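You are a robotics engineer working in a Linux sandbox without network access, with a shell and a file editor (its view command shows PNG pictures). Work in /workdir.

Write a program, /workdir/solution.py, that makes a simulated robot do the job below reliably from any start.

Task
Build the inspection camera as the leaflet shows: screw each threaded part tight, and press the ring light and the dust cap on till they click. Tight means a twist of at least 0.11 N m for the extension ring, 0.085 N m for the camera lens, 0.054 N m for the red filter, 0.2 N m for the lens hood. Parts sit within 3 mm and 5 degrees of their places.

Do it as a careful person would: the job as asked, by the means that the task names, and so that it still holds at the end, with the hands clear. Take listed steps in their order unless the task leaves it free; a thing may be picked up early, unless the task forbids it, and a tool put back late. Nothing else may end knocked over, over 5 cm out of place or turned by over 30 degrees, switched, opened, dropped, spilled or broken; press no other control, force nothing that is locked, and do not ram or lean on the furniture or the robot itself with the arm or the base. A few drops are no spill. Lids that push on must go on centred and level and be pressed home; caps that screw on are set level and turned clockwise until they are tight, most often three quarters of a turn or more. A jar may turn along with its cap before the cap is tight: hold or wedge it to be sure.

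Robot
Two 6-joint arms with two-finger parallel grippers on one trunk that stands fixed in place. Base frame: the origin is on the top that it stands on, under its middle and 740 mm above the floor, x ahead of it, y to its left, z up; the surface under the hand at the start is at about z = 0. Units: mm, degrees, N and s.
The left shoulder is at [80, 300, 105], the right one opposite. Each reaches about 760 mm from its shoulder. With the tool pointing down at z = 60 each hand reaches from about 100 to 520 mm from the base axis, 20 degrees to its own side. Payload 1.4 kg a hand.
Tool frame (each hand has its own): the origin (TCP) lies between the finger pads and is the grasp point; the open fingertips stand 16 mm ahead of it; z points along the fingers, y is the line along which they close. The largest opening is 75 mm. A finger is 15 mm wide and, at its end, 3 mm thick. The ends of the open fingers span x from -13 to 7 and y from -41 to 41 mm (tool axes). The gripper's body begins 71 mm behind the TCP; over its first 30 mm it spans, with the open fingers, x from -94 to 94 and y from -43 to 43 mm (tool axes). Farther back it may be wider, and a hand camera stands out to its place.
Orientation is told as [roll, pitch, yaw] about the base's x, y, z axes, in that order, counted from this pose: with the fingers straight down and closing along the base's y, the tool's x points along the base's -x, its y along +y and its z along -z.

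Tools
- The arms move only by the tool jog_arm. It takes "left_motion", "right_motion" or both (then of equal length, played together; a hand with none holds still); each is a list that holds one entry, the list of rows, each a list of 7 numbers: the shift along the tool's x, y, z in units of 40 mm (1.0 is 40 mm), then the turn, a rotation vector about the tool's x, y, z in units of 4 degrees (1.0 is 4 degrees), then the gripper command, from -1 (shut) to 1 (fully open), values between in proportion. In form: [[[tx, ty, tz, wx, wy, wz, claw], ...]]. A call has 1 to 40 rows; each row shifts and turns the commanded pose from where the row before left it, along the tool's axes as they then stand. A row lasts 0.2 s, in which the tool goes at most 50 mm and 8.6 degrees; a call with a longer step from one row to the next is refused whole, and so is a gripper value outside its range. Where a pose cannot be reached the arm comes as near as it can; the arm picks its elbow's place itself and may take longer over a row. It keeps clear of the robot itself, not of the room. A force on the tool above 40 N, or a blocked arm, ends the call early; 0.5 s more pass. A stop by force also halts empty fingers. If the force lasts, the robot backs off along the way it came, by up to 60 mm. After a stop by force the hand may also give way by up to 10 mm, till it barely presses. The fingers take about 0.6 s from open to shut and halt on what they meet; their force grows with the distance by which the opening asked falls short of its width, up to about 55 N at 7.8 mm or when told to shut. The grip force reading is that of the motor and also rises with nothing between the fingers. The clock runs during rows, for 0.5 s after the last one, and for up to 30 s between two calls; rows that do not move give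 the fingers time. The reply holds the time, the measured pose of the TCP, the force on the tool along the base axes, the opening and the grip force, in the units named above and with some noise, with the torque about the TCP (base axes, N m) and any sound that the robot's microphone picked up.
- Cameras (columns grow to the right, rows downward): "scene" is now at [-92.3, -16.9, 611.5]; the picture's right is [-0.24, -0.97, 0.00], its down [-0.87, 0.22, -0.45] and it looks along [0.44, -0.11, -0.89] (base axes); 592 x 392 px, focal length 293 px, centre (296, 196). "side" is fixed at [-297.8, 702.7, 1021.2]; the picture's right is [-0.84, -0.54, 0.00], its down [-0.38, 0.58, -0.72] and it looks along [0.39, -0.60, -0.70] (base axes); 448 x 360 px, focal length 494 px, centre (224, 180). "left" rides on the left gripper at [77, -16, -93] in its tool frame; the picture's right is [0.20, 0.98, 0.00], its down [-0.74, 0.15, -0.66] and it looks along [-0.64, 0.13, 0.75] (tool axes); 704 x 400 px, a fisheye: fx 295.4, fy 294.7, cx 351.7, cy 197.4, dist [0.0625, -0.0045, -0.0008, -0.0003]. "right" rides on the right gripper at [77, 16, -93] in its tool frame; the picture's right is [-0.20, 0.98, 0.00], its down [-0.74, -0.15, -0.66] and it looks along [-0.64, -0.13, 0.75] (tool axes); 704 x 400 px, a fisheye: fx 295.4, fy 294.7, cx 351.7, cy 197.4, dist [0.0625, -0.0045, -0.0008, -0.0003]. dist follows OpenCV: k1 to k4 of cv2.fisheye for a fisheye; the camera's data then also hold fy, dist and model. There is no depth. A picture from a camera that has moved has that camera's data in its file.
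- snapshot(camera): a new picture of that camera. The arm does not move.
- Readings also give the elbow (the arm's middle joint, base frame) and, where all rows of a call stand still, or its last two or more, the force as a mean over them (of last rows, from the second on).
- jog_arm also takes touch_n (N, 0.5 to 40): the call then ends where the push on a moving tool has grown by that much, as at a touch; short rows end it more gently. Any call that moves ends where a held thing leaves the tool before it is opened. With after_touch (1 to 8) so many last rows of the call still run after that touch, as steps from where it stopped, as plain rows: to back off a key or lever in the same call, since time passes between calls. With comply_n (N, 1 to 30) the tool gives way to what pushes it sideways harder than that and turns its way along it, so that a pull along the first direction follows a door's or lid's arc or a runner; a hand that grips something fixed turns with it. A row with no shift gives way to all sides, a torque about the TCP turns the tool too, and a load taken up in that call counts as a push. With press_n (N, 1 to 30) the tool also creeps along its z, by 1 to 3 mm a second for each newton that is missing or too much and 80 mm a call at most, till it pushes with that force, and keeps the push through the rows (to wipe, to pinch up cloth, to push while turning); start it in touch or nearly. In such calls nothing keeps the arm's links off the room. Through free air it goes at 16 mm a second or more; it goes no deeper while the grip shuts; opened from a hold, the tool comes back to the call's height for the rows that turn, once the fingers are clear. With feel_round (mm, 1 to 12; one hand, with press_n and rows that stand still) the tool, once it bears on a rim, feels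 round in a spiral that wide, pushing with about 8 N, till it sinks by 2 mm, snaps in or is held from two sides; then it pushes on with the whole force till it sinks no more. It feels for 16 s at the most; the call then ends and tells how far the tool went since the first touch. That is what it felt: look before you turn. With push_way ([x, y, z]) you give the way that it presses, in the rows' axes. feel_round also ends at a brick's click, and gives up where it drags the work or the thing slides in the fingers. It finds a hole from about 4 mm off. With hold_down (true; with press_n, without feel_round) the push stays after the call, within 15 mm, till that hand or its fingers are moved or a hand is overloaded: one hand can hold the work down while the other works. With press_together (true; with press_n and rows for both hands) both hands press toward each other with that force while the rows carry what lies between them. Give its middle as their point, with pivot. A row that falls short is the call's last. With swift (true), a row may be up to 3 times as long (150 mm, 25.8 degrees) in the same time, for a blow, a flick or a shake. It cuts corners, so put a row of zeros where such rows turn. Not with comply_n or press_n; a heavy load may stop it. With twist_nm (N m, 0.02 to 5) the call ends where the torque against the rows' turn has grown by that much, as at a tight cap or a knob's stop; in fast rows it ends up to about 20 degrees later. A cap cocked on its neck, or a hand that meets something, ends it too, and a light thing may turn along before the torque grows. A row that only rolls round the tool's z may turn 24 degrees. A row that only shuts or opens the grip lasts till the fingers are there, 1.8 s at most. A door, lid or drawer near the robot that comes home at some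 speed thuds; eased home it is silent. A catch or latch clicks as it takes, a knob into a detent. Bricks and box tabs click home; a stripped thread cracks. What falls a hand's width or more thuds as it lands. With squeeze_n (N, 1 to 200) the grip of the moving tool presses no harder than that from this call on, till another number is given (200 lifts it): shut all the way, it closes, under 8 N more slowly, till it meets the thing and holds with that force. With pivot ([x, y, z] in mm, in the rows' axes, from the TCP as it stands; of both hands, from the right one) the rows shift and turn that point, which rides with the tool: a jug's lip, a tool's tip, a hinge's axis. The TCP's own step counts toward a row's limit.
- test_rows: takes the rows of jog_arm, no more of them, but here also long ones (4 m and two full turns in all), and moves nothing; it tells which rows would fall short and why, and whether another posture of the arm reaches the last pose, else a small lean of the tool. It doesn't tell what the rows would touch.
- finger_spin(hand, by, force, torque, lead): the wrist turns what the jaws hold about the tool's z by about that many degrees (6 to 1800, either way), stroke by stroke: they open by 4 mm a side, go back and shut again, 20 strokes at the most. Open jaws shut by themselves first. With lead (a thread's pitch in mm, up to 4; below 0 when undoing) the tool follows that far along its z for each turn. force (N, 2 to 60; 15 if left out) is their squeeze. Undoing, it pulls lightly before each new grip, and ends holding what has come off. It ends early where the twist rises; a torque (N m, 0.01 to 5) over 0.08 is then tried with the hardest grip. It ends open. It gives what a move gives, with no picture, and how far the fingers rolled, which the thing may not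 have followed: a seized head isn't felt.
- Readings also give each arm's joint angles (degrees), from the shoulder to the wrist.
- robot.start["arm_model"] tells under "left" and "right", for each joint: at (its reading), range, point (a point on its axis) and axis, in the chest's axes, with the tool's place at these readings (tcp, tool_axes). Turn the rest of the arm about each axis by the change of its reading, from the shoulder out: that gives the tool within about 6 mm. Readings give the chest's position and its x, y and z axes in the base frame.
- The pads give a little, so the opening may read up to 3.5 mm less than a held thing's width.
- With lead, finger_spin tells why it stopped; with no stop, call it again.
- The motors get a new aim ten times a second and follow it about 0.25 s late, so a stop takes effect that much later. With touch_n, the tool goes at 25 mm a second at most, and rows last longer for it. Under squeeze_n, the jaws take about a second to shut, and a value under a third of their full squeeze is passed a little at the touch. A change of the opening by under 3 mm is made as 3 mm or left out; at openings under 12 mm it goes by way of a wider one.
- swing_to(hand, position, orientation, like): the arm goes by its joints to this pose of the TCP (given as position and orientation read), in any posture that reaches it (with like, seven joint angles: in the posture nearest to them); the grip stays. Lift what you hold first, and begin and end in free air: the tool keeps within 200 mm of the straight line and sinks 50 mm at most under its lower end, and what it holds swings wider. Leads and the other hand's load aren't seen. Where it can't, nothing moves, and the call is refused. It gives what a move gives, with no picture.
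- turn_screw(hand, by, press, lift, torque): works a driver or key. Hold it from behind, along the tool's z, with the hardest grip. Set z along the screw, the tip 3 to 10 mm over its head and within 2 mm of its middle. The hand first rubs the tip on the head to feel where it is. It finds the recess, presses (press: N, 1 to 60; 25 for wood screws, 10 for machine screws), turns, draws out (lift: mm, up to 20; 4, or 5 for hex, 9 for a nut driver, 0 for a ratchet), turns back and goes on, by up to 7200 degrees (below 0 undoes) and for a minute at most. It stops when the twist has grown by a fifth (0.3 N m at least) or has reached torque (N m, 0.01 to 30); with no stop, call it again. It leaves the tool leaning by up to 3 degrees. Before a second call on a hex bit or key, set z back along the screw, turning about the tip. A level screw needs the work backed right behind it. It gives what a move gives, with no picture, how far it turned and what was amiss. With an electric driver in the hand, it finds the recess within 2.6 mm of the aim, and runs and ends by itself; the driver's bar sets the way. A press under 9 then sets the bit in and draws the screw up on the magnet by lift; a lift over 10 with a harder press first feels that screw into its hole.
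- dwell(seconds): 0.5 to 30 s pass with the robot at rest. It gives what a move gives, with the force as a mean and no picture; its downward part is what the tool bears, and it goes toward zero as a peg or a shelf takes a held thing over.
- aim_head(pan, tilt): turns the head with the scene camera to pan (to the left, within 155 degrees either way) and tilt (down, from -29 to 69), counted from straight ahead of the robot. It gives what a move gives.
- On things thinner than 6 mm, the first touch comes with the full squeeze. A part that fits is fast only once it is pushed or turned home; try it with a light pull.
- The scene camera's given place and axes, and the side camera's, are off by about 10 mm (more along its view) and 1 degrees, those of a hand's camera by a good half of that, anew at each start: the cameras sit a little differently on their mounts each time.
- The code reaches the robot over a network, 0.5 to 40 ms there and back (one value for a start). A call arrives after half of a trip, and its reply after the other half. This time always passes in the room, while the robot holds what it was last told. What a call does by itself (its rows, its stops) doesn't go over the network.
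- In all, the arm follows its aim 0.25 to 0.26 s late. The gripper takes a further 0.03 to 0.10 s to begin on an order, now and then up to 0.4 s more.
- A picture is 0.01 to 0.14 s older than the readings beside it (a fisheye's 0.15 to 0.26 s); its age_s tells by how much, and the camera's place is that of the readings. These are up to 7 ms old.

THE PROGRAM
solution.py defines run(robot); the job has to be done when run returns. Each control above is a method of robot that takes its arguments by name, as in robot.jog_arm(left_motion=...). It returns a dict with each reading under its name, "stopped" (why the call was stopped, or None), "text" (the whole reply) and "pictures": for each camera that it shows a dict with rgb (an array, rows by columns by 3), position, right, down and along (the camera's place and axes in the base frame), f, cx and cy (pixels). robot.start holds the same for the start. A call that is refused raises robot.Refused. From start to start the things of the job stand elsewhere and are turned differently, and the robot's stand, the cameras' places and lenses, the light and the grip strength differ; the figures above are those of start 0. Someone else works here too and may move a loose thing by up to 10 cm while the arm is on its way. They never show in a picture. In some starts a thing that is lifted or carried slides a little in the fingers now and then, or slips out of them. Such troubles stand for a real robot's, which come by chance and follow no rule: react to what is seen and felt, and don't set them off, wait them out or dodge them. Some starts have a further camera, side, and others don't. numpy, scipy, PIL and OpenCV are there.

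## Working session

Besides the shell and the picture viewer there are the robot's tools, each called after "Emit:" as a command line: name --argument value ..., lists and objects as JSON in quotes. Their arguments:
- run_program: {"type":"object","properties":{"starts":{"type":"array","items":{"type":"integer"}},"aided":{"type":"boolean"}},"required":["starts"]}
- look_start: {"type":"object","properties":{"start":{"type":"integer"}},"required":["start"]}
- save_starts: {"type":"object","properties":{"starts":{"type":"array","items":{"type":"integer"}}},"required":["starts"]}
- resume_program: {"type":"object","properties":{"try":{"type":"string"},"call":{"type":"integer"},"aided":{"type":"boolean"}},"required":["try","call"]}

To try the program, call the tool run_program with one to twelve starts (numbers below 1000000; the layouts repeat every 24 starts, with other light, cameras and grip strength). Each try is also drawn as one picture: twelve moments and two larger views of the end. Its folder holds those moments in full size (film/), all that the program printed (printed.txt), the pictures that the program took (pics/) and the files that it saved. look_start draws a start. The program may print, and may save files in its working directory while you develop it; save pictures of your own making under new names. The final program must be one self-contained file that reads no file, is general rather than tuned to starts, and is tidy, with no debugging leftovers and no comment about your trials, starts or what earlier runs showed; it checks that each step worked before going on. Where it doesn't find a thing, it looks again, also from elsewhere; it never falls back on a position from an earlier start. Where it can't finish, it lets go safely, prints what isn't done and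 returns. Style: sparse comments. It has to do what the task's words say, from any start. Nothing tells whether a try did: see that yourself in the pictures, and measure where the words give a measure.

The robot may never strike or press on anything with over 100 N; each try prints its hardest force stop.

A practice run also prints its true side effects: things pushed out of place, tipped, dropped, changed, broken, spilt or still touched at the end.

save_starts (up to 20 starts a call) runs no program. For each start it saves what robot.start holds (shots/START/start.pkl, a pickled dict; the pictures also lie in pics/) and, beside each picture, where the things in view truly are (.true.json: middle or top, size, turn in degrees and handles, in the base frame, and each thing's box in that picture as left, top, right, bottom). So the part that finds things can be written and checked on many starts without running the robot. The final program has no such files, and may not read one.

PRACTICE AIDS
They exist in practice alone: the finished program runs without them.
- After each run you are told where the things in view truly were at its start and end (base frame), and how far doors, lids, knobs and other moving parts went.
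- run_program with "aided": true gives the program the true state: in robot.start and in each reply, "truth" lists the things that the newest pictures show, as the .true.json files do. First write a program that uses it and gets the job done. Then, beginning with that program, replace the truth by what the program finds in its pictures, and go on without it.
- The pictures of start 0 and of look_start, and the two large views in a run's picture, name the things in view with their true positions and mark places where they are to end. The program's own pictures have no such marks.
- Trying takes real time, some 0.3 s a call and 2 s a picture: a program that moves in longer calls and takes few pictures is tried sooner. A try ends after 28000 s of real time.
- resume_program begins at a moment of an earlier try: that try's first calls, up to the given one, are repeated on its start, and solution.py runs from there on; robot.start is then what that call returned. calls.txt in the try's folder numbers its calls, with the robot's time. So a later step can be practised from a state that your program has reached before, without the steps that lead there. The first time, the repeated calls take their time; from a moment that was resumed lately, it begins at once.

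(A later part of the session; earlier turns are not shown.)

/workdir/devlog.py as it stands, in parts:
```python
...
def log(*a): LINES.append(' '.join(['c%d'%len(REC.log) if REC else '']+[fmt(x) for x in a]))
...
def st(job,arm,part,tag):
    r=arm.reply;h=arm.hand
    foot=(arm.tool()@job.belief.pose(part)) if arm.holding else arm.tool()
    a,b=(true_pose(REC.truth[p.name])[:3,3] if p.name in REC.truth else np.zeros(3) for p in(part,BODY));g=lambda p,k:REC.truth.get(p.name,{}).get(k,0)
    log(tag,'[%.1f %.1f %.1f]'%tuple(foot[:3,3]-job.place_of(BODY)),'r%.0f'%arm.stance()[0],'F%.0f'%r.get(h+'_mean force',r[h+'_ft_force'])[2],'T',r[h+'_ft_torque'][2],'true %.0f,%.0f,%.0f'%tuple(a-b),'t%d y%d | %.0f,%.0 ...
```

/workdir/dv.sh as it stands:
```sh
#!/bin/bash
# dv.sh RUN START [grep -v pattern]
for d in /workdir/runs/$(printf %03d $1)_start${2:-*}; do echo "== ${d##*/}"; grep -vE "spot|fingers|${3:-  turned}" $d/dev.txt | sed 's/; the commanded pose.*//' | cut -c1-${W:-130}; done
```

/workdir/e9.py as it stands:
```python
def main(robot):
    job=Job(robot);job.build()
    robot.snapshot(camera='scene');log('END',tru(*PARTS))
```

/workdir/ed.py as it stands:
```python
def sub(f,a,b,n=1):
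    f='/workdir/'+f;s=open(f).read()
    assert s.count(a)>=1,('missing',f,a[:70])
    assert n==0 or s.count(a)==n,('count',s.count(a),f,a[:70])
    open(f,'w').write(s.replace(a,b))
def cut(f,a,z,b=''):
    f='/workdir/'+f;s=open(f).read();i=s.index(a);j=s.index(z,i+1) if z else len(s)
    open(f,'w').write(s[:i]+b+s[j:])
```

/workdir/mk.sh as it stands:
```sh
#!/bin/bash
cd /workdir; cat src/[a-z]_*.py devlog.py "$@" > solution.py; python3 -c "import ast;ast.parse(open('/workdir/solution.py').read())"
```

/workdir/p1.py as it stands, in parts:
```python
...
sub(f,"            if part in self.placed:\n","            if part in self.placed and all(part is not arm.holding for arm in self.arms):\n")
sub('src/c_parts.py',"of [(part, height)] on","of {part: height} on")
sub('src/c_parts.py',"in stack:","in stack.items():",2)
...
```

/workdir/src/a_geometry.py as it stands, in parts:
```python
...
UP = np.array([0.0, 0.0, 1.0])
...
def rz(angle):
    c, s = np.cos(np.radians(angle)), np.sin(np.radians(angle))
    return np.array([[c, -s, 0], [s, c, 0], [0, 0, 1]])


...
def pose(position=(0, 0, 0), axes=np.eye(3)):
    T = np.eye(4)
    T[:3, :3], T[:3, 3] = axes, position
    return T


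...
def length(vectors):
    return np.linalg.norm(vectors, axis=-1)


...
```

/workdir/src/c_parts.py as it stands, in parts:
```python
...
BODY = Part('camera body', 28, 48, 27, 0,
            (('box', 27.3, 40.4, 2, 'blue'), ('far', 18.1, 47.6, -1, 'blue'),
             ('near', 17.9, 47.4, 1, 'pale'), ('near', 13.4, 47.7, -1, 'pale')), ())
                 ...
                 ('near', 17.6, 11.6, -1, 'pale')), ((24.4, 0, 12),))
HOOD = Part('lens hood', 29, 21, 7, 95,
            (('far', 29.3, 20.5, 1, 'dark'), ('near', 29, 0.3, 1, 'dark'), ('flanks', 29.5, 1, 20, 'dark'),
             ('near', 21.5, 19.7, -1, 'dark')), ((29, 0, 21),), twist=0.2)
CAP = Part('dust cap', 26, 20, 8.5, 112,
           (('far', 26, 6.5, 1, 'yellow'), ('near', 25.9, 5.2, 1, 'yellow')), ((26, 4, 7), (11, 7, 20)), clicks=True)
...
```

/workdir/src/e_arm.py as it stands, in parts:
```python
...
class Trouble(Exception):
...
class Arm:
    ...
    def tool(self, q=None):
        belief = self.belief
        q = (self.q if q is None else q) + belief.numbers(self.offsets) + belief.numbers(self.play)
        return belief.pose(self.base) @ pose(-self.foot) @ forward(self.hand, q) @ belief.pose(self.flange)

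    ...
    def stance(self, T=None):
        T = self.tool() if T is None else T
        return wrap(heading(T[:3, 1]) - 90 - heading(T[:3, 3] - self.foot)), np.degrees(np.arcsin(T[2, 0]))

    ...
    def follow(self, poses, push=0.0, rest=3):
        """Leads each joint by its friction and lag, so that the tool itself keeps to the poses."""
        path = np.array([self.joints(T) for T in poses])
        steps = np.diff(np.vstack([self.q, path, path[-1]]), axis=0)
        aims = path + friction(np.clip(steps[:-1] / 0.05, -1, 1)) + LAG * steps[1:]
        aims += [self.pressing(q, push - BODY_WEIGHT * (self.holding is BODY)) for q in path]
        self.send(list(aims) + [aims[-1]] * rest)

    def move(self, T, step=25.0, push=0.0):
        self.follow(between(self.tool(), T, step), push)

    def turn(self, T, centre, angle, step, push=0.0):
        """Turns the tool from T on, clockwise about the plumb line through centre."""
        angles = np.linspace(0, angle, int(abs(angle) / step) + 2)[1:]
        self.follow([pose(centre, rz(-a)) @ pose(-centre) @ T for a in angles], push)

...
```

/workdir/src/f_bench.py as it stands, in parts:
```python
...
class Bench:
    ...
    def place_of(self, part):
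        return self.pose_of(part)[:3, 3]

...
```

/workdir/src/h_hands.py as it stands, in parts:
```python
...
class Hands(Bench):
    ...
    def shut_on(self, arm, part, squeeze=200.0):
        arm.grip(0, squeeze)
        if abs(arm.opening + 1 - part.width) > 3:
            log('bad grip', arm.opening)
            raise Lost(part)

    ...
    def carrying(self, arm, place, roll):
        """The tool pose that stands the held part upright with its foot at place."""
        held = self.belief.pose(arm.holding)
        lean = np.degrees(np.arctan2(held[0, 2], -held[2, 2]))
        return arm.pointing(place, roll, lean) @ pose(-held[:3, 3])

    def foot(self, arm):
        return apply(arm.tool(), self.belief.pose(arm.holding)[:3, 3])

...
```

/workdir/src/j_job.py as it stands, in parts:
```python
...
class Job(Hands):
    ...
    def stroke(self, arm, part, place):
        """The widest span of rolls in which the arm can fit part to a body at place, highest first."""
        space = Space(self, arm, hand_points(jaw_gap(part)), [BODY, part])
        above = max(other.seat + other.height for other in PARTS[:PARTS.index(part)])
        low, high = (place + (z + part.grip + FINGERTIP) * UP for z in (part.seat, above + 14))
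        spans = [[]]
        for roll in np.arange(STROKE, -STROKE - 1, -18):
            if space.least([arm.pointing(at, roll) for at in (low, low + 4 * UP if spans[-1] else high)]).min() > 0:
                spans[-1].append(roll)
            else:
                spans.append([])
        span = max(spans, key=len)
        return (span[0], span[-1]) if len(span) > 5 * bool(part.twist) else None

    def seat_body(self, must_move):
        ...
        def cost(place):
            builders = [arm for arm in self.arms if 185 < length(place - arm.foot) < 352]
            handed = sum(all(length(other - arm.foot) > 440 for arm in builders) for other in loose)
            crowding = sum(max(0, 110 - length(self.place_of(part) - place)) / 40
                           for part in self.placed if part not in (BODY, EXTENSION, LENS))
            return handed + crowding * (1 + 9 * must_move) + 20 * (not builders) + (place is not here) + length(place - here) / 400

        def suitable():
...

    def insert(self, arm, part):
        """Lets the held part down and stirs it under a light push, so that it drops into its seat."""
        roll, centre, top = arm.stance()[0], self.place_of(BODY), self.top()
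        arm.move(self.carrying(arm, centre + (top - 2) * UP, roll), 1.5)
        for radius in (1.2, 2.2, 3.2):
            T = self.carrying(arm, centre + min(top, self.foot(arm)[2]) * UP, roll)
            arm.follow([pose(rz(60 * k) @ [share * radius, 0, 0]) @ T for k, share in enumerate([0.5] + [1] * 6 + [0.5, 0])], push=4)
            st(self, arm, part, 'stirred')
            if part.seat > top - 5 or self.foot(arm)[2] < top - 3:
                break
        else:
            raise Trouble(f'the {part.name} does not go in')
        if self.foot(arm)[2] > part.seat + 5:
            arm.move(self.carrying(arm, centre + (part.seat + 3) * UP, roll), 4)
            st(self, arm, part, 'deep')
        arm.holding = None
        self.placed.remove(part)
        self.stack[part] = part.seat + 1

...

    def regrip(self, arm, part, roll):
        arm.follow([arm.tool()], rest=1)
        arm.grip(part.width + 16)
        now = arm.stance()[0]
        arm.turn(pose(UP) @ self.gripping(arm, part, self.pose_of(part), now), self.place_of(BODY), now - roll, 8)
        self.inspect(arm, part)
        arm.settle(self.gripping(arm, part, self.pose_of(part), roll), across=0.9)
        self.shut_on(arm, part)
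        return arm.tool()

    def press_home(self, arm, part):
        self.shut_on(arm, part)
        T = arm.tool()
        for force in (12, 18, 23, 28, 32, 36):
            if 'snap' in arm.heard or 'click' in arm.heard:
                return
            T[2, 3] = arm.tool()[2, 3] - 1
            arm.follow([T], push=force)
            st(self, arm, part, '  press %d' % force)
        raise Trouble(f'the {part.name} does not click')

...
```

```bash
cd /workdir && ls runs | tail -20 && ls runs/017_start4 && W=140 ./dv.sh 17 4 'XXXX' | awk 'NR<=400' | cut -c1-140 | head -190
```

```text
007_start4
008_start1
009_start1
009_start4
010_start1
010_start25
011_start1
012_start3
012_start4
013_start1
013_start3
013_start5
013_start6
013_start7
013_start9
014_start6
015_start4
015_start6
016_start6
017_start4
calls.txt
dev.txt
film
film.png
log.pkl
pics
printed.txt
solution.py
== 017_start4
c35 picked camera body right -50.63 0.00 55.70
c46 carried camera body right [140.00 -42.00 0.00]
c56 picked extension ring left 60.00 0.00 30.20
c69 over [0.4 0.4 50.4] r18 F-1 T 0.01 true 0,2,51 t0 y-51 | 131,-46 y173
c71 stirred [-0.8 -0.5 45.8] r18 F1 T -0.02 true -0,-0,47 t0 y-52 | 131,-45 y174
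c73   turned 72 p9 tw0.02 [-0.9 -0.1 70.2] r-54 F10 T 0.04 true -0,-0,46 t0 y-123 | 131,-45 y174
c74   turned 89 p9 tw-0.01 [-0.9 0.3 69.8] r-72 F10 T -0.01 true -0,-0,46 t0 y-141 | 131,-45 y174
c82   turned 161 p9 tw0.05 [-1.0 0.3 68.6] r-54 F10 T 0.04 true 0,-0,46 t0 y149 | 133,-44 y172
c83   turned 179 p9 tw-0.05 [-1.4 0.8 68.6] r-72 F10 T 0.03 true 0,-0,46 t0 y131 | 133,-44 y172
c91   turned 251 p9 tw0.03 [-1.1 0.4 67.5] r-54 F10 T 0.04 true 0,-0,46 t0 y61 | 134,-43 y171
c92   turned 268 p9 tw-0.03 [-1.3 0.6 67.1] r-72 F10 T 0.04 true 0,-0,46 t0 y43 | 134,-43 y171
c100   turned 340 p9 tw0.01 [-0.8 -0.0 67.5] r-54 F10 T 0.07 true 0,1,46 t0 y-27 | 135,-43 y170
c101   turned 358 p9 tw-0.01 [-1.2 0.6 67.5] r-72 F11 T 0.07 true 0,1,46 t0 y-45 | 135,-43 y170
c111   turned 430 p9 tw0.05 [-0.5 -0.4 67.1] r-53 F9 T 0.00 true 0,1,46 t0 y-116 | 136,-42 y169
c112   turned 448 p9 tw0.03 [-1.0 0.0 66.9] r-71 F10 T 0.06 true 0,1,46 t0 y-134 | 136,-42 y169
c123   turned 520 p9 tw0.07 [-1.1 -0.5 67.6] r-53 F10 T 0.05 true 0,-0,45 t0 y156 | 136,-41 y168
c124   turned 539 p9 tw0.07 [-1.6 -0.0 67.3] r-71 F10 T 0.04 true 0,-0,45 t0 y137 | 136,-41 y168
c132   turned 611 p9 tw0.04 [-0.3 0.4 67.6] r-53 F10 T 0.04 true -0,-0,45 t0 y67 | 138,-40 y167
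c133   turned 629 p9 tw-0.03 [-0.9 1.1 67.4] r-72 F10 T 0.07 true -0,-0,45 t0 y48 | 138,-40 y167
c145   turned 701 p9 tw-0.02 [-1.8 -0.6 68.2] r-53 F10 T 0.06 true -0,1,45 t0 y-22 | 138,-40 y166
c146   turned 719 p9 tw-0.03 [-2.2 -0.2 67.7] r-72 F10 T 0.04 true -0,1,45 t0 y-41 | 138,-40 y166
c157   turned 791 p9 tw0.07 [-1.0 -0.1 67.4] r-53 F10 T 0.05 true -0,-0,45 t0 y-112 | 138,-39 y166
c158   turned 810 p9 tw-0.02 [-1.6 -0.5 67.3] r-72 F10 T 0.04 true -0,-0,45 t0 y-131 | 138,-39 y166
c168   turned 882 p9 tw0.04 [-2.2 -0.3 67.8] r-53 F11 T 0.03 true 1,-0,45 t0 y160 | 138,-38 y164
c169   turned 900 p9 tw-0.00 [-3.2 0.2 67.7] r-71 F10 T 0.05 true 1,-0,45 t0 y141 | 138,-38 y164
c181 unsettled [0.44 0.28 -1.06]
c183   turned 972 p9 tw-0.02 [0.2 -0.4 67.9] r-53 F10 T 0.06 true -0,1,44 t0 y70 | 140,-38 y164
c184   turned 990 p9 tw0.06 [-1.7 -1.2 67.5] r-71 F10 T 0.08 true -0,-0,44 t0 y55 | 138,-38 y161
c190   turned 1062 p9 tw0.02 [-1.7 -0.5 67.6] r-53 F10 T 0.07 true 0,1,44 t0 y-16 | 138,-38 y160
c191   turned 1080 p9 tw0.09 [-4.0 -0.6 67.3] r-71 F11 T 0.17 true 0,-0,44 t0 y-31 | 137,-38 y157
c203   turned 1091 p14 tw0.21 [-0.0 -0.9 68.3] r9 F13 T 0.16 true 0,-0,44 t0 y-39 | 137,-37 y156
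c204   turned 1102 p18 tw0.28 [-1.0 -1.0 68.1] r-2 F19 T 0.17 true 0,-0,44 t0 y-50 | 137,-37 y156
c205   turned 1113 p18 tw0.39 [-1.5 0.5 67.6] r-12 F18 T 0.34 true -0,-1,44 t0 y-52 | 137,-35 y152
c205 done [-1.5 0.5 67.6] r-12 F18 T 0.34 true -0,-1,44 t0 y-52 | 137,-35 y152
c209 MOUNTED ring 137,-35,44 y100 t0 | body 137,-35,0 y151 t0
c220 picked camera lens left 108.00 0.00 30.80
c237 over [-0.2 0.0 62.9] r108 F-2 T 0.00 true -1,-1,63 t0 y-73 | 137,-35 y151
c239 stirred [0.6 -0.4 59.3] r107 F3 T -0.01 true -0,-1,59 t1 y-74 | 138,-35 y151
c241   turned 72 p9 tw0.02 [1.0 -1.3 95.2] r36 F7 T 0.05 true -0,0,58 t0 y-144 | 138,-35 y150
c242   turned 144 p9 tw0.08 [-1.8 -0.9 95.5] r-36 F11 T 0.03 true -0,0,58 t0 y144 | 138,-35 y150
c243   turned 215 p9 tw0.01 [-1.7 0.9 94.8] r-108 F10 T 0.04 true 1,0,58 t0 y72 | 138,-35 y150
c255 unsettled [-1.16 0.78 0.31]
c257   turned 287 p9 tw-0.04 [1.7 -0.6 93.9] r36 F7 T 0.03 true 0,0,58 t0 y4 | 142,-35 y146
c258   turned 359 p9 tw0.04 [0.8 0.1 94.2] r-35 F11 T 0.00 true 0,0,58 t0 y-67 | 142,-35 y146
c259   turned 431 p9 tw0.04 [1.9 1.7 93.6] r-108 F10 T 0.02 true 0,0,58 t0 y-139 | 142,-35 y146
c270   turned 503 p9 tw0.12 [-0.0 -1.3 93.0] r37 F7 T 0.03 true 0,0,57 t0 y150 | 142,-35 y146
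c271   turned 514 p13 tw0.08 [-0.1 -1.9 92.7] r26 F12 T 0.02 true 0,0,57 t0 y138 | 142,-35 y146
c272   turned 586 p9 tw0.09 [-1.8 -1.2 93.2] r-46 F11 T 0.02 true 0,-1,57 t0 y66 | 142,-34 y146
c273   turned 597 p13 tw0.08 [-2.1 -0.5 92.8] r-57 F14 T 0.00 true 0,-1,57 t0 y55 | 142,-34 y146
c274   turned 647 p9 tw0.07 [-3.2 0.2 92.9] r-107 F11 T 0.01 true -1,-1,57 t0 y5 | 143,-34 y146
c286 unsettled [-1.06 -0.11 -0.11]
c288   turned 719 p9 tw0.09 [0.3 -1.8 94.3] r37 F7 T 0.05 true -1,-1,57 t0 y-67 | 143,-34 y146
c289   turned 791 p9 tw0.09 [-2.7 -2.1 94.4] r-35 F11 T 0.02 true -1,-1,57 t0 y-139 | 143,-34 y146
c290   turned 863 p9 tw0.01 [-4.0 0.4 93.8] r-108 F11 T 0.03 true -1,-1,57 t0 y150 | 143,-34 y145
c299   turned 935 p9 tw0.07 [-0.4 -1.3 93.4] r37 F7 T 0.05 true 0,-1,56 t0 y78 | 143,-34 y145
c300   turned 1007 p9 tw0.11 [-2.4 -0.9 93.6] r-35 F10 T 0.06 true 0,-1,56 t0 y6 | 143,-34 y145
c301   turned 1018 p13 tw0.12 [-2.8 -0.7 93.2] r-46 F13 T 0.02 true 0,0,56 t0 y-5 | 143,-34 y145
c302   turned 1029 p17 tw0.12 [-3.1 -0.3 92.6] r-57 F18 T 0.04 true 0,0,56 t0 y-16 | 143,-34 y145
c303   turned 1040 p21 tw0.05 [-3.7 0.1 92.4] r-68 F22 T 0.03 true 0,0,56 t0 y-28 | 143,-34 y145
c304   turned 1080 p9 tw0.10 [-1.7 1.4 93.0] r-107 F11 T 0.17 true 0,0,56 t0 y-66 | 143,-34 y144
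c314   turned 1091 p13 tw0.12 [3.4 0.3 92.9] r97 F12 T 0.20 true 0,1,56 t0 y-71 | 146,-35 y140
c315   turned 1102 p17 tw0.30 [4.3 -2.5 92.7] r87 F16 T 0.36 true -0,-0,56 t0 y-74 | 148,-36 y133
c316   turned 1113 p17 tw0.31 [5.1 -2.6 92.7] r76 F17 T 0.37 true 0,-0,56 t0 y-74 | 149,-37 y122
c316 done [5.1 -2.6 92.7] r76 F17 T 0.37 true 0,-0,56 t0 y-74 | 149,-37 y122
c320 MOUNTED lens 149,-37,56 y48 t0 | body 149,-37,0 y122 t0
c329 picked red filter left 48.00 0.00 30.50
c343 unsettled [-0.86 0.82 0.91]
c348 over [0.0 -0.5 97.2] r108 F-0 T -0.02 true 0,-1,98 t0 y-41 | 149,-37 y122
c350 stirred [-0.6 -0.4 91.7] r108 F4 T -0.01 true 0,1,93 t0 y-41 | 149,-38 y122
c352   turned 72 p9 tw0.09 [-0.0 -2.3 114.2] r37 F8 T 0.02 true 0,1,93 t0 y-113 | 149,-38 y122
c353   turned 144 p9 tw0.08 [-2.6 -2.5 114.5] r-35 F12 T 0.05 true 0,1,92 t0 y174 | 149,-38 y122
c354   turned 215 p9 tw-0.03 [-3.6 -0.3 113.3] r-108 F11 T 0.00 true 0,1,92 t0 y102 | 149,-38 y122
c365   turned 287 p9 tw0.05 [-0.9 -1.3 113.4] r37 F8 T -0.01 true 0,1,92 t0 y31 | 149,-38 y122
c366   turned 359 p9 tw0.06 [-2.3 -1.2 114.1] r-35 F12 T 0.05 true 0,1,92 t0 y-40 | 149,-38 y122
c367   turned 431 p9 tw0.02 [-2.5 0.7 113.3] r-107 F11 T 0.03 true 0,1,92 t0 y-112 | 149,-38 y122
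c376   turned 503 p9 tw0.04 [-0.6 -1.5 115.1] r37 F8 T 0.01 true -1,1,92 t0 y177 | 150,-38 y122
c377   turned 575 p9 tw0.06 [-2.3 -1.1 115.6] r-35 F12 T 0.06 true -1,1,92 t0 y105 | 150,-38 y122
c378   turned 647 p9 tw0.07 [-3.5 0.2 115.0] r-107 F12 T 0.04 true -1,1,92 t0 y34 | 150,-38 y122
c387   turned 719 p9 tw0.07 [-0.3 -1.8 112.4] r36 F8 T 0.03 true 0,1,92 t0 y-38 | 150,-38 y122
c388   turned 791 p9 tw0.07 [-2.6 -1.6 113.0] r-35 F11 T 0.03 true 0,1,92 t0 y-110 | 150,-38 y122
c389   turned 863 p9 tw0.12 [-4.0 0.6 112.4] r-107 F11 T 0.06 true 0,1,91 t0 y178 | 150,-38 y122
c401 unsettled [-1.05 0.35 -0.16]
c403   turned 874 p13 tw0.07 [1.4 -0.1 113.7] r98 F12 T 0.01 true -1,1,91 t0 y168 | 150,-38 y122
c404   turned 946 p9 tw0.09 [-0.5 -1.2 114.1] r26 F9 T 0.01 true 0,1,91 t0 y96 | 150,-38 y122
c405   turned 1018 p9 tw0.08 [-2.1 -0.5 114.7] r-46 F12 T 0.00 true 0,1,91 t0 y23 | 150,-38 y122
c406   turned 1080 p9 tw0.18 [-2.3 0.8 114.1] r-107 F12 T 0.14 true 0,1,91 t0 y-38 | 150,-38 y122
c415   turned 1091 p10 tw0.28 [1.6 -1.2 114.5] r98 F10 T 0.27 true -0,0,91 t0 y-41 | 150,-39 y116
c415 done [1.6 -1.2 114.5] r98 F10 T 0.27 true -0,0,91 t0 y-41 | 150,-39 y116
c419 MOUNTED filter 150,-39,91 y75 t0 | body 150,-39,0 y116 t0
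c430 picked ring light right 108.00 0.00 53.20
c440 over [0.2 0.6 107.7] r108 F-2 T -0.02 true -0,-1,108 t0 y18 | 150,-39 y116
c442 stirred [-1.6 -1.3 96.0] r108 F0 T 0.01 true -0,-2,96 t2 y18 | 150,-39 y116
c443 deep [-1.0 -0.6 48.3] r107 F8 T 0.02 true -0,-2,48 t1 y18 | 150,-39 y116
c445   press 12 [-1.9 -1.1 78.3] r107 F15 T 0.04 true -0,-2,48 t1 y18 | 150,-39 y116
c446   press 18 [-1.8 -2.1 77.7] r107 F17 T 0.03 true -0,-2,48 t0 y18 | 150,-39 y116
c447   press 23 [-2.8 -2.0 74.9] r107 F22 T 0.09 true -1,-2,48 t0 y18 | 150,-39 y116
c448   press 28 [-2.7 -4.3 73.3] r107 F26 T -0.02 true -0,-2,48 t0 y18 | 150,-39 y116
c449   ! jog_arm  {'heard': 'snap'}
c449   press 32 [-2.3 -2.9 62.1] r108 F28 T -0.03 true -0,0,42 t0 y19 | 150,-39 y116
c449 done [-2.3 -2.9 62.1] r108 F28 T -0.03 true -0,0,42 t0 y19 | 150,-39 y116
c453 MOUNTED light 150,-39,42 y135 t0 | body 150,-39,0 y116 t0
c465 picked diffuser ring right 96.00 0.00 47.60
c481 over [-0.0 0.3 107.1] r108 F-1 T 0.01 true -0,-1,108 t1 y-97 | 150,-39 y116
c483 stirred [-1.6 -0.2 98.7] r108 F2 T 0.00 true -0,-2,99 t1 y-97 | 150,-39 y116
c483 done [-2.0 0.0 121.1] r108 F2 T 0.00 true -0,-2,99 t1 y-97 | 150,-39 y116
c487 MOUNTED ring 150,-40,94 y20 t0 | body 150,-39,0 y116 t0
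c494 picked lens hood right 108.00 0.00 57.40
c508 over [-0.0 0.0 110.2] r108 F-1 T 0.00 true -0,-2,111 t0 y-90 | 150,-39 y116
c510 stirred [-0.4 -1.5 99.7] r108 F1 T 0.03 true -0,-3,100 t1 y-90 | 150,-39 y116
c512   turned 72 p9 tw0.04 [-1.6 2.8 120.1] r36 F4 T 0.09 true 1,1,96 t1 y-159 | 149,-39 y114
c513   turned 144 p9 tw0.10 [-0.3 1.7 118.9] r-35 F7 T 0.06 true 1,0,95 t1 y129 | 149,-38 y114
c514   turned 155 p22 tw-0.01 [-1.2 1.6 118.9] r-46 F19 T 0.07 true -0,-1,96 t0 y118 | 149,-38 y114
c515   turned 216 p9 tw0.11 [-0.7 0.5 118.7] r-107 F6 T 0.05 true -0,0,95 t0 y57 | 149,-38 y114
c523   turned 227 p22 tw-0.02 [-1.6 0.6 117.2] r97 F19 T 0.05 true -0,0,95 t0 y46 | 149,-38 y114
c524   turned 299 p9 tw0.08 [-0.8 1.1 119.8] r26 F7 T 0.09 true -0,0,95 t0 y-25 | 149,-38 y114
c525   turned 371 p9 tw0.12 [-0.8 0.5 119.3] r-46 F9 T 0.08 true -0,0,95 t0 y-96 | 149,-38 y113
c526   turned 382 p22 tw0.03 [-1.3 0.5 119.0] r-58 F21 T 0.04 true -0,0,95 t0 y-107 | 149,-38 y113
c527   turned 432 p9 tw0.17 [-0.8 1.2 119.3] r-107 F8 T 0.10 true 1,0,95 t1 y-157 | 149,-38 y113
c534   turned 443 p22 tw0.05 [-0.0 -0.1 116.7] r97 F19 T 0.09 true -0,0,95 t0 y-168 | 149,-38 y113
c535   turned 515 p9 tw0.08 [-1.1 -1.0 119.6] r26 F6 T 0.04 true -0,0,95 t0 y121 | 149,-38 y113
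c536   turned 587 p9 tw0.11 [-2.9 -0.1 119.2] r-47 F8 T 0.04 true -0,0,94 t0 y49 | 149,-38 y113
c537   turned 598 p22 tw0.09 [-2.7 0.2 118.9] r-58 F20 T 0.06 true -0,0,94 t0 y39 | 149,-38 y112
c538   turned 609 p26 tw0.10 [-3.2 -0.7 117.2] r-69 F23 T 0.07 true -0,0,94 t0 y28 | 149,-38 y112
c539   turned 620 p30 tw0.09 [-3.5 -0.6 116.3] r-80 F27 T 0.05 true 1,0,94 t0 y17 | 149,-38 y112
c540   turned 648 p9 tw0.05 [-2.9 1.7 119.3] r-108 F8 T 0.06 true 1,0,94 t0 y-12 | 149,-38 y112
c552 unsettled [-0.54 0.94 -0.17]
c554   turned 720 p9 tw0.04 [-0.7 0.3 119.2] r37 F7 T 0.07 true 1,0,94 t0 y-83 | 149,-38 y112
c555   turned 792 p9 tw0.12 [-1.0 0.0 118.9] r-35 F9 T 0.06 true 1,0,94 t0 y-155 | 149,-38 y112
c556   turned 803 p22 tw0.07 [-1.3 0.2 118.2] r-46 F21 T 0.07 true 1,0,94 t0 y-166 | 149,-38 y112
c557   turned 864 p9 tw0.15 [-0.7 0.5 118.8] r-107 F8 T 0.06 true 1,0,94 t0 y133 | 149,-38 y112
c564   turned 875 p22 tw0.01 [-1.9 0.5 115.3] r97 F20 T 0.10 true 1,0,94 t0 y123 | 149,-38 y111
c565   turned 947 p9 tw0.06 [-0.5 1.0 118.1] r26 F7 T 0.06 true -0,0,93 t0 y51 | 150,-38 y111
c566   turned 1019 p9 tw0.12 [-0.2 0.2 117.8] r-46 F9 T 0.01 true -0,-1,93 t0 y-20 | 150,-37 y111
c567   turned 1030 p22 tw0.10 [0.1 -0.1 116.5] r-57 F21 T 0.02 true -0,0,93 t0 y-31 | 150,-38 y111
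c568   turned 1041 p26 tw0.11 [-0.5 -1.5 115.1] r-68 F24 T 0.07 true -0,-1,93 t0 y-42 | 150,-37 y111
c569   turned 1052 p30 tw0.11 [-0.4 -1.7 114.2] r-79 F26 T 0.04 true -0,-1,93 t0 y-53 | 150,-37 y111
c570   turned 1063 p34 tw0.12 [-0.3 -2.0 112.0] r-90 F29 T 0.08 true -0,-1,93 t0 y-65 | 150,-37 y111
c571   turned 1074 p34 tw0.10 [-0.5 -2.2 111.9] r-101 F29 T 0.04 true -0,-1,93 t0 y-76 | 150,-37 y111
c581   turned 1085 p34 tw0.03 [-2.3 -1.6 115.6] r98 F29 T 0.07 true -0,0,93 t0 y-86 | 150,-37 y111
c582   turned 1157 p9 tw0.30 [0.7 2.7 120.5] r27 F8 T 0.29 true -0,-0,93 t0 y-124 | 151,-35 y79
c583   turned 1168 p22 tw0.35 [-0.4 3.0 119.8] r17 F21 T 0.37 true -0,-0,93 t0 y-135 | 151,-35 y79
c584   turned 1179 p26 tw0.48 [0.0 2.7 119.6] r7 F26 T 0.53 true -0,-0,93 t0 y-143 | 151,-35 y78
c585   turned 1190 p26 tw0.43 [-0.2 1.4 117.9] r-4 F25 T 0.48 true -0,-0,93 t0 y-154 | 151,-35 y78
c585 done [-0.2 1.4 117.9] r-4 F25 T 0.48 true -0,-0,93 t0 y-154 | 151,-35 y78
c589 MOUNTED hood 151,-35,93 y-76 t0 | body 151,-35,0 y78 t0
c604 unsettled [0.03 -1.41 -2.05]
c605 picked dust cap right 108.00 0.00 20.40
c618 over [0.1 0.3 120.7] r108 F-0 T -0.02 true 1,-0,119 t1 y-83 | 151,-35 y78
c620 stirred [-1.6 1.2 112.0] r108 F3 T 0.01 true -0,-0,111 t0 y-83 | 151,-35 y78
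c622   ! jog_arm  {'heard': 'snap'}
c622   press 12 [-3.1 1.2 136.3] r108 F14 T 0.05 true -0,-0,110 t0 y-84 | 151,-35 y78
c622 done [-3.1 1.2 136.3] r108 F14 T 0.05 true -0,-0,110 t0 y-84 | 151,-35 y78
c626 MOUNTED cap 151,-35,110 y-6 t0 | body 151,-35,0 y78 t0
c629 END body 151,-35,0 y78 t0 | ring 151,-35,44 y26 t0 | lens 151,-35,56 y4 t0 | filter 151,-35,91 y37 t0 | light 151,-35,42 y78 t0 | ring 
```

View /workdir/start0/pics/000_scene.png

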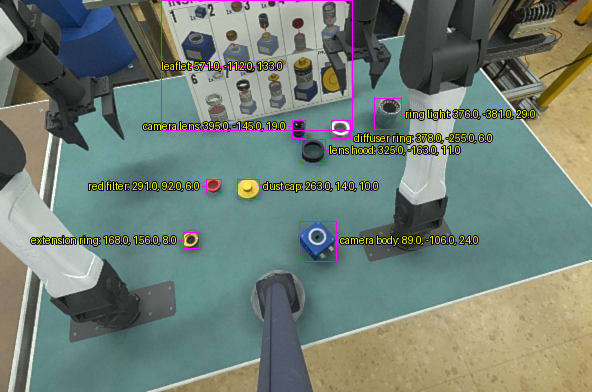

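View /workdir/runs/017_start4/film.png

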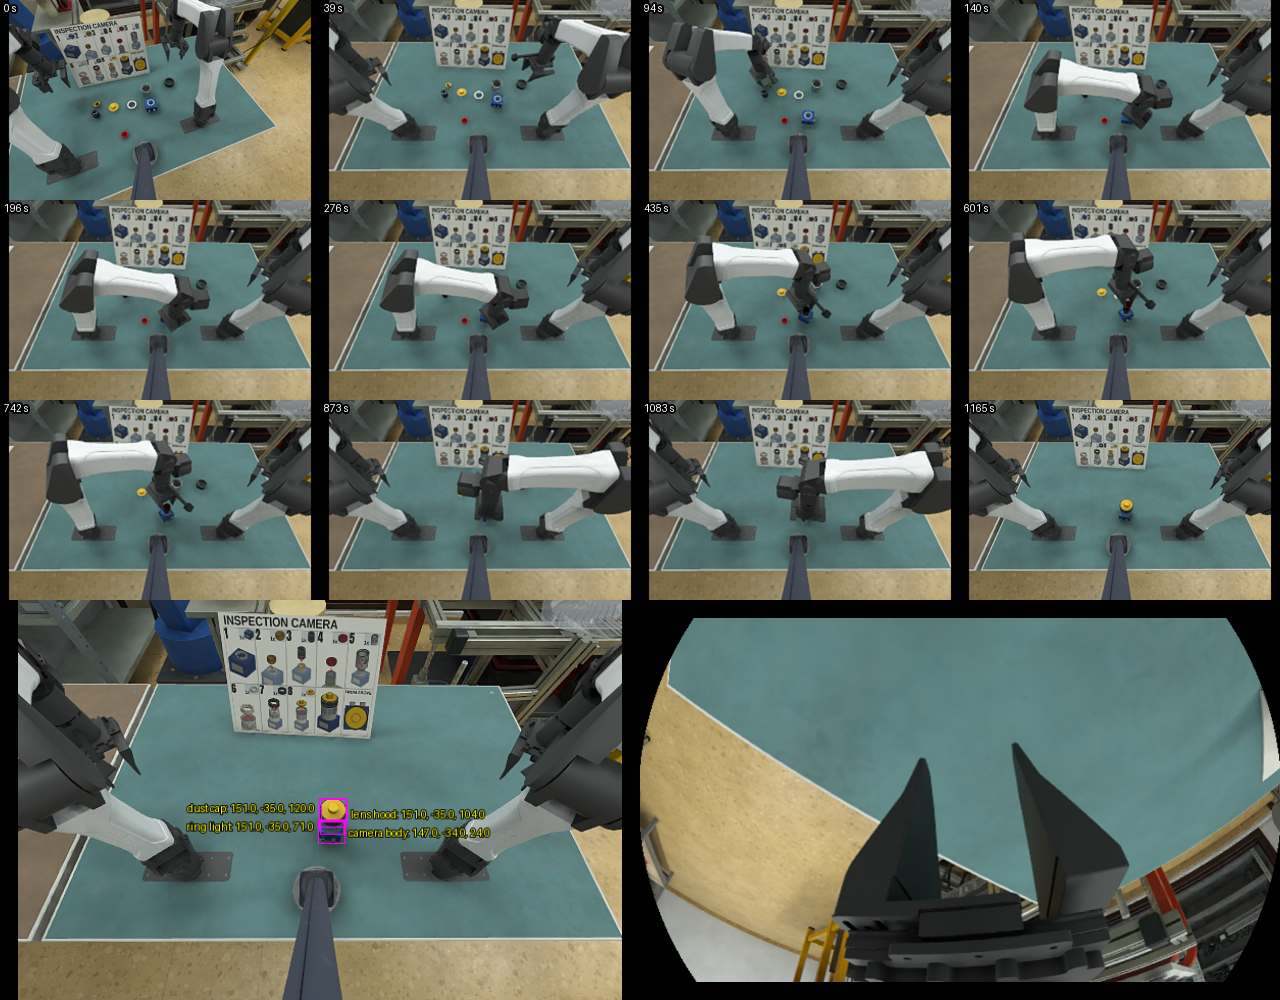

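```bash
cd /workdir && cat runs/017_start4/printed.txt; tail -5 runs/017_start4/calls.txt | cut -c1-200; cat replay.py fv.py; df -h /workdir | tail -1; du -sh runs
```

```text
625 1156.5 s jog_arm
626 1156.6 s snapshot
627 1164.3 s jog_arm
628 1165.1 s swing_to
629 1165.1 s snapshot
# replays a run's log through that run's own solution.py; hook(g, call_no) is called before each call
import sys,glob,pickle,cv2,numpy as np,os
def folder(run):
    a=run.split('.');return sorted(glob.glob('/workdir/runs/%03d_start%s'%(int(a[0]),a[1] if len(a)>1 else '*')))[0]
class Done(BaseException): pass
class Fake:
    class Refused(Exception): pass
    def __init__(s,d,upto,hook): s.d=d;s.start=d['start'];s.i=0;s.upto=upto;s.hook=hook
    def __getattr__(s,n):
        def f(**k):
            if s.hook: s.hook(s.i)
            if s.i>=min(s.upto,len(s.d['log'])): raise Done
            e=s.d['log'][s.i];s.i+=1
            if e['call']!=n: print('DIVERGED at',s.i,e['call'],n);raise Done
            if not e['r']: raise s.Refused('refused')
            r=dict(e['r']);r['pictures']={c:{**p,'rgb':cv2.imdecode(p['png'],1)} for c,p in r['pictures'].items()}
            return r
        return f
def replay(run,upto=10**9,hook=None,patch=None,quiet=True,current=False):
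    F=folder(run);d=pickle.load(open(F+'/log.pkl','rb'));g={'__name__':'sol'}
    import types;m=types.ModuleType('sol');sys.modules['sol']=m;g=m.__dict__
    src='/workdir/solution.py' if current else F+'/solution.py'
    exec(compile(open(src).read(),src,'exec'),g)
    if quiet: g['log']=lambda *a:None
    init=g['Job'].__init__
    def keep(self,*a): g['JOB']=self;init(self,*a)
    g['Job'].__init__=keep;g['Rec'].save=lambda s:None
    if patch: patch(g)
    try: g['run'](Fake(d,upto,(lambda i:hook(g,i)) if hook else None))
    except Done: pass
    return g
# python3 fv.py RUN calls [cols] [scale] [crop]
from mont import *
d=load(sys.argv[1]);sel=eval(sys.argv[2]);cols=int(sys.argv[3]) if len(sys.argv)>3 else 3;z=float(sys.argv[4]) if len(sys.argv)>4 else 2
crop=eval('np.s_['+(sys.argv[5] if len(sys.argv)>5 else '100:320,240:460')+']')
ims=[];lb=[]
for c in sel:
    e=d['log'][c-1] if c<=len(d['log']) else {'call':''}
    if e['call']!='snapshot': continue
    p=list(e['r']['pictures'].values())[0];im=cv2.imdecode(p['png'],1)[crop]
    im=cv2.resize((255*(im/255.)**.75).astype(np.uint8),None,fx=z,fy=z,interpolation=cv2.INTER_CUBIC);s=str(c)
    for f in e.get('fits',[]):
        for u in f['uv'][::2]: cv2.circle(im,tuple(np.rint((u-[crop[1].start or 0,crop[0].start or 0]+.5)*z-.5).astype(int).tolist()),1,(255,0,255) if f['taken'] else (255,60,0),-1)
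    s+=' '.join(' %s %.2f/%d/%.0f%s'%(f['name'].split()[-1][:4],f['support'],f['count'],f['surprise'],'' if f['taken'] else 'X') for f in e.get('fits',[])[:2])
    ims.append(np.ascontiguousarray(im[::-1,::-1]));lb.append(s)
montage(ims,cols,labels=lb);print(len(ims))
/dev/vda        252G  2.9G   79G   4% /
1.4G	runs
```

```bash
cd /workdir && cat > /tmp/p.py <<'EOF'
from ed import *
sub('src/c_parts.py',"29, 21, 7, 95,","29, 21, 7, 93.3,")
sub('src/c_parts.py',"26, 20, 8.5, 112,","26, 20, 8.5, 110.2,")
sub('src/j_job.py',"""            return handed + crowding * (1 + 9 * must_move) + 20 * (not builders) + (place is not here) + length(place - here) / 400
""","""            return (handed + crowding * (1 + 9 * must_move) + 20 * (not builders) + max(0, 185 - length(place)) / 30
                    + (place is not here) + length(place - here) / 400)
""")
sub('src/j_job.py',"if len(span) > 5 * bool(part.twist) else None","if len(span) > (5 if part.twist else 2) else None")
cut('src/j_job.py',"    def insert(","    def regrip(",'''    def stir(self, arm, height, radius, twist):
        """Circles the held part under a light push; turning it meanwhile lets it slide into its seat."""
        roll, centre = arm.stance()[0], self.place_of(BODY) + min(height, self.foot(arm)[2]) * UP
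        arm.follow([self.carrying(arm, centre + rz(60 * k) @ [share * radius, 0, 0], roll - twist * (k + 1) / 9)
                    for k, share in enumerate([0.5] + [1] * 6 + [0.5, 0])], push=4)
        st(self, arm, arm.holding, 'stirred')

    def insert(self, arm, part):
        roll, centre, top = arm.stance()[0], self.place_of(BODY), self.top()
        arm.move(self.carrying(arm, centre + (top - 2) * UP, roll), 1.5)
        st(self, arm, part, 'down')
        for radius, twist in ((1.2, 18), (2.2, 18), (3.2, -36)):
            self.stir(arm, top, radius, twist)
            if part.seat > top - 5 or self.foot(arm)[2] < top - 3:
                break
        else:
            raise Trouble(f'the {part.name} does not go in')
        if self.foot(arm)[2] > part.seat + 4:
            arm.move(self.carrying(arm, centre + (part.seat + 3) * UP, roll), 4)
            st(self, arm, part, 'deep')
            self.stir(arm, part.seat + 6, 1.5, 30)
        arm.holding = None
        self.placed.remove(part)
        self.stack[part] = part.seat + 1

    def screw(self, arm, part, first, last):
        """Turns the part stroke by stroke until it twice takes well over the twist asked; the push holds the body."""
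        wanted, push, tight, turned = max(0.22, 1.6 * part.twist), 9, 0, 0.0
        self.shut_on(arm, part)
        T = arm.tool()
        for _ in range(90):
            if arm.stance(T)[0] - last < 12:
                T = self.regrip(arm, part, first)
            angle, step = (min(72, arm.stance(T)[0] - last), 6) if push == 9 else (11, 2)
            centre = self.place_of(BODY)
            arm.turn(T, centre, angle, step, push)
            T, turned, twist = pose(centre, rz(-angle)) @ pose(-centre) @ T, turned + angle, arm.twist()
            st(self, arm, part, '  turned %d p%d tw%.2f' % (turned, push, twist))
            twist = (twist + arm.reply[arm.hand + '_ft_torque'][2]) / 2
            tight = tight + 1 if twist > wanted else 0
            if tight == 2:
                log('tight after', turned)
                return
            if turned > 2500:
                break
            push = 9 if twist < 0.14 else min(26, push + (1 if tight else 5))
        raise Trouble(f'the {part.name} does not get tight')

''')
sub('src/j_job.py',"""        for force in (12, 18, 23, 28, 32, 36):
            if 'snap' in arm.heard or 'click' in arm.heard:
                return
""","""        for force in (12, 18, 23, 28, 32, 36, 36):
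            if 'snap' in arm.heard or 'click' in arm.heard:
                return
""")
EOF
PYTHONPATH=/workdir python3 /tmp/p.py && ./mk.sh e9.py
```

```text
(no output)
```

Emit:
run_program --starts '[0,2,5,8,10,11,12,14]' --aided true

```text
start 0: the program ran to its end; ended at 1048 s after 539 calls; force stops 0; side effects: none; picture: runs/018_start0/film.png
truly, at the start (base frame, mm): camera body middle [89.0, -106.0, 24.0], turned 114.0 degrees; diffuser ring middle [378.0, -255.0, 6.0], turned 76.0 degrees; extension ring middle [168.0, 156.0, 8.0], turned 165.0 degrees; camera lens middle [395.0, -145.0, 19.0], turned 46.0 degrees; red filter middle [291.0, 92.0, 6.0], turned -101.0 degrees; ring light middle [376.0, -381.0, 29.0], turned 28.0 degrees; lens hood middle [325.0, -163.0, 11.0], turned -89.0 degrees; dust cap middle [263.0, 14.0, 10.0], turned -123.0 degrees; leaflet middle [571.0, -112.0, 133.0], turned -89.0 degrees
truly, at the end (base frame, mm): camera body middle [218.0, -36.0, 24.0], turned -30.0 degrees; diffuser ring middle [215.0, -40.0, 100.0], turned 70.0 degrees; extension ring middle [216.0, -40.0, 52.0], turned 40.0 degrees; camera lens middle [216.0, -40.0, 75.0], turned -39.0 degrees; red filter middle [216.0, -40.0, 97.0], turned 155.0 degrees; ring light middle [216.0, -40.0, 71.0], turned 44.0 degrees; lens hood middle [216.0, -40.0, 104.0], turned -83.0 degrees; dust cap middle [216.0, -40.0, 120.0], turned -122.0 degrees

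start 2: the program ran to its end; ended at 990 s after 502 calls; force stops 0; side effects: none; picture: runs/018_start2/film.png
truly, at the start (base frame, mm): camera body middle [389.0, -68.0, 24.0], turned -180.0 degrees; diffuser ring middle [209.0, -95.0, 6.0], turned 96.0 degrees; extension ring middle [249.0, -170.0, 8.0], turned -155.0 degrees; camera lens middle [167.0, 43.0, 19.0], turned 43.0 degrees; red filter middle [319.0, -12.0, 6.0], turned -99.0 degrees; ring light middle [126.0, -141.0, 29.0], turned -82.0 degrees; lens hood middle [298.0, -253.0, 11.0], turned -105.0 degrees; dust cap middle [321.0, 98.0, 10.0], turned 137.0 degrees; leaflet middle [571.0, -121.0, 133.0], turned -86.0 degrees
truly, at the end (base frame, mm): camera body middle [224.0, 1.0, 24.0], turned 106.0 degrees; diffuser ring middle [228.0, 2.0, 100.0], turned -101.0 degrees; extension ring middle [228.0, 2.0, 52.0], turned 87.0 degrees; camera lens middle [228.0, 2.0, 75.0], turned -7.0 degrees; red filter middle [228.0, 2.0, 97.0], turned -29.0 degrees; ring light middle [228.0, 2.0, 71.0], turned -103.0 degrees; lens hood middle [228.0, 2.0, 104.0], turned -93.0 degrees; dust cap middle [228.0, 2.0, 120.0], turned 168.0 degrees

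start 5: the program ran to its end; ended at 1100 s after 578 calls; force stops 0; side effects: none; picture: runs/018_start5/film.png
truly, at the start (base frame, mm): camera body middle [120.0, -11.0, 24.0], turned -96.0 degrees; diffuser ring middle [154.0, -184.0, 6.0], turned -24.0 degrees; extension ring middle [301.0, 85.0, 8.0], turned 147.0 degrees; camera lens middle [142.0, -99.0, 19.0], turned 24.0 degrees; red filter middle [309.0, 184.0, 6.0], turned -28.0 degrees; ring light middle [245.0, -6.0, 29.0], turned 8.0 degrees; lens hood middle [127.0, 109.0, 11.0], turned 65.0 degrees; dust cap middle [184.0, 292.0, 10.0], turned -78.0 degrees; leaflet middle [497.0, -80.0, 133.0], turned -98.0 degrees
truly, at the end (base frame, mm): camera body middle [153.0, -33.0, 24.0], turned 64.0 degrees; diffuser ring middle [158.0, -35.0, 100.0], turned 117.0 degrees; extension ring middle [157.0, -34.0, 52.0], turned 98.0 degrees; camera lens middle [157.0, -34.0, 75.0], turned -75.0 degrees; red filter middle [157.0, -34.0, 97.0], turned 165.0 degrees; ring light middle [157.0, -34.0, 71.0], turned 49.0 degrees; lens hood middle [157.0, -34.0, 104.0], turned 61.0 degrees; dust cap middle [157.0, -34.0, 120.0], turned 2.0 degrees; leaflet middle [497.0, -80.0, 133.0], turned -98.0 degrees

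start 8: the program ran to its end; ended at 672 s after 328 calls; force stops 0; side effects: none; picture: runs/018_start8/film.png
truly, at the start (base frame, mm): camera body middle [333.0, -73.0, 24.0], turned 66.0 degrees; diffuser ring middle [281.0, -292.0, 6.0], turned -15.0 degrees; extension ring middle [235.0, -48.0, 8.0], turned -2.0 degrees; camera lens middle [307.0, -168.0, 19.0], turned -68.0 degrees; red filter middle [301.0, 177.0, 6.0], turned 109.0 degrees; ring light middle [172.0, -354.0, 29.0], turned 109.0 degrees; lens hood middle [235.0, -203.0, 11.0], turned -95.0 degrees; dust cap middle [225.0, -119.0, 10.0], turned -157.0 degrees; leaflet middle [553.0, -233.0, 133.0], turned -80.0 degrees
truly, at the end (base frame, mm): camera body middle [189.0, 2.0, 24.0], turned -35.0 degrees; diffuser ring middle [281.0, -292.0, 6.0], turned -15.0 degrees; extension ring middle [186.0, -2.0, 52.0], turned 89.0 degrees; camera lens middle [186.0, -2.0, 75.0], turned -124.0 degrees; red filter middle [186.0, -2.0, 97.0], turned -9.0 degrees; ring light middle [268.0, -399.0, 29.0], turned 84.0 degrees; lens hood middle [235.0, -203.0, 11.0], turned -95.0 degrees; dust cap middle [225.0, -119.0, 10.0], turned -157.0 degrees; leaflet middle [553.0, -233.0, 133.0], turned -80.0 degrees
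CRASH

start 10: the program ran to its end; ended at 1021 s after 562 calls; force stops 0; side effects: none; picture: runs/018_start10/film.png
truly, at the start (base frame, mm): camera body middle [197.0, -54.0, 24.0], turned 41.0 degrees; diffuser ring middle [138.0, -243.0, 6.0], turned -1.0 degrees; extension ring middle [104.0, -28.0, 8.0], turned -78.0 degrees; camera lens middle [408.0, -2.0, 19.0], turned 18.0 degrees; red filter middle [240.0, 44.0, 6.0], turned -41.0 degrees; ring light middle [430.0, -123.0, 29.0], turned -140.0 degrees; lens hood middle [160.0, 87.0, 11.0], turned -158.0 degrees; dust cap middle [240.0, 183.0, 10.0], turned -107.0 degrees; leaflet middle [552.0, 168.0, 133.0], turned -89.0 degrees
truly, at the end (base frame, mm): camera body middle [196.0, -48.0, 24.0], turned -165.0 degrees; diffuser ring middle [196.0, -43.0, 100.0], turned 21.0 degrees; extension ring middle [195.0, -44.0, 52.0], turned -166.0 degrees; camera lens middle [195.0, -44.0, 75.0], turned -121.0 degrees; red filter middle [195.0, -44.0, 97.0], turned -135.0 degrees; ring light middle [195.0, -43.0, 71.0], turned -154.0 degrees; lens hood middle [195.0, -43.0, 104.0], turned 170.0 degrees; dust cap middle [195.0, -43.0, 120.0], turned -168.0 degrees; leaflet middle [552.0, 168.0, 133.0], turned -89.0 degrees

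start 11: the program ran to its end; ended at 928 s after 509 calls; force stops 0; side effects: none; picture: runs/018_start11/film.png
truly, at the start (base frame, mm): camera body middle [227.0, -155.0, 24.0], turned 9.0 degrees; diffuser ring middle [151.0, -432.0, 6.0], turned 141.0 degrees; extension ring middle [344.0, 173.0, 8.0], turned 132.0 degrees; camera lens middle [154.0, 129.0, 19.0], turned 13.0 degrees; red filter middle [232.0, 13.0, 6.0], turned 108.0 degrees; ring light middle [358.0, -352.0, 29.0], turned -99.0 degrees; lens hood middle [268.0, -247.0, 11.0], turned 3.0 degrees; dust cap middle [350.0, -266.0, 10.0], turned 9.0 degrees; leaflet middle [580.0, -44.0, 133.0], turned -88.0 degrees
truly, at the end (base frame, mm): camera body middle [246.0, -116.0, 24.0], turned 145.0 degrees; diffuser ring middle [151.0, -432.0, 6.0], turned 141.0 degrees; extension ring middle [249.0, -112.0, 52.0], turned -122.0 degrees; camera lens middle [249.0, -112.0, 75.0], turned -157.0 degrees; red filter middle [249.0, -112.0, 97.0], turned 52.0 degrees; ring light middle [249.0, -111.0, 72.0], turned -34.0 degrees; lens hood middle [268.0, -247.0, 11.0], turned 3.0 degrees; dust cap middle [350.0, -266.0, 10.0], turned 9.0 degrees

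start 12: the program ran to its end; ended at 1151 s after 586 calls; force stops 0; side effects: none; picture: runs/018_start12/film.png
truly, at the start (base frame, mm): camera body middle [255.0, 134.0, 24.0], turned -47.0 degrees; diffuser ring middle [300.0, -299.0, 6.0], turned -57.0 degrees; extension ring middle [229.0, 39.0, 8.0], turned -79.0 degrees; camera lens middle [315.0, 263.0, 19.0], turned -61.0 degrees; red filter middle [8.0, 149.0, 6.0], turned 48.0 degrees; ring light middle [92.0, -111.0, 29.0], turned -140.0 degrees; lens hood middle [351.0, -117.0, 11.0], turned 142.0 degrees; dust cap middle [194.0, -86.0, 10.0], turned -65.0 degrees; leaflet middle [564.0, -96.0, 133.0], turned -96.0 degrees
truly, at the end (base frame, mm): camera body middle [291.0, 123.0, 24.0], turned 76.0 degrees; diffuser ring middle [296.0, 121.0, 100.0], turned -54.0 degrees; extension ring middle [296.0, 121.0, 52.0], turned 110.0 degrees; camera lens middle [296.0, 121.0, 75.0], turned 35.0 degrees; red filter middle [296.0, 121.0, 97.0], turned 139.0 degrees; ring light middle [296.0, 121.0, 71.0], turned -150.0 degrees; lens hood middle [296.0, 121.0, 104.0], turned 76.0 degrees; dust cap middle [296.0, 121.0, 120.0], turned -49.0 degrees

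start 14: the program ran to its end; ended at 542 s after 293 calls; force stops 0; side effects: none; picture: runs/018_start14/film.png
truly, at the start (base frame, mm): camera body middle [206.0, -177.0, 24.0], turned 173.0 degrees; diffuser ring middle [246.0, -297.0, 6.0], turned -103.0 degrees; extension ring middle [281.0, -24.0, 8.0], turned 68.0 degrees; camera lens middle [256.0, -89.0, 19.0], turned -145.0 degrees; red filter middle [126.0, 143.0, 6.0], turned -66.0 degrees; ring light middle [115.0, -150.0, 29.0], turned -151.0 degrees; lens hood middle [353.0, -95.0, 11.0], turned -169.0 degrees; dust cap middle [219.0, 53.0, 10.0], turned -161.0 degrees; leaflet middle [546.0, -91.0, 133.0], turned -81.0 degrees
truly, at the end (base frame, mm): camera body middle [222.0, -183.0, 24.0], turned 18.0 degrees; diffuser ring middle [246.0, -297.0, 6.0], turned -103.0 degrees; extension ring middle [223.0, -187.0, 52.0], turned -61.0 degrees; camera lens middle [223.0, -187.0, 75.0], turned 127.0 degrees; red filter middle [126.0, 143.0, 6.0], turned -66.0 degrees; ring light middle [115.0, -150.0, 29.0], turned -151.0 degrees; lens hood middle [353.0, -95.0, 11.0], turned -169.0 degrees; dust cap middle [219.0, 53.0, 10.0], turned -161.0 degrees
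```

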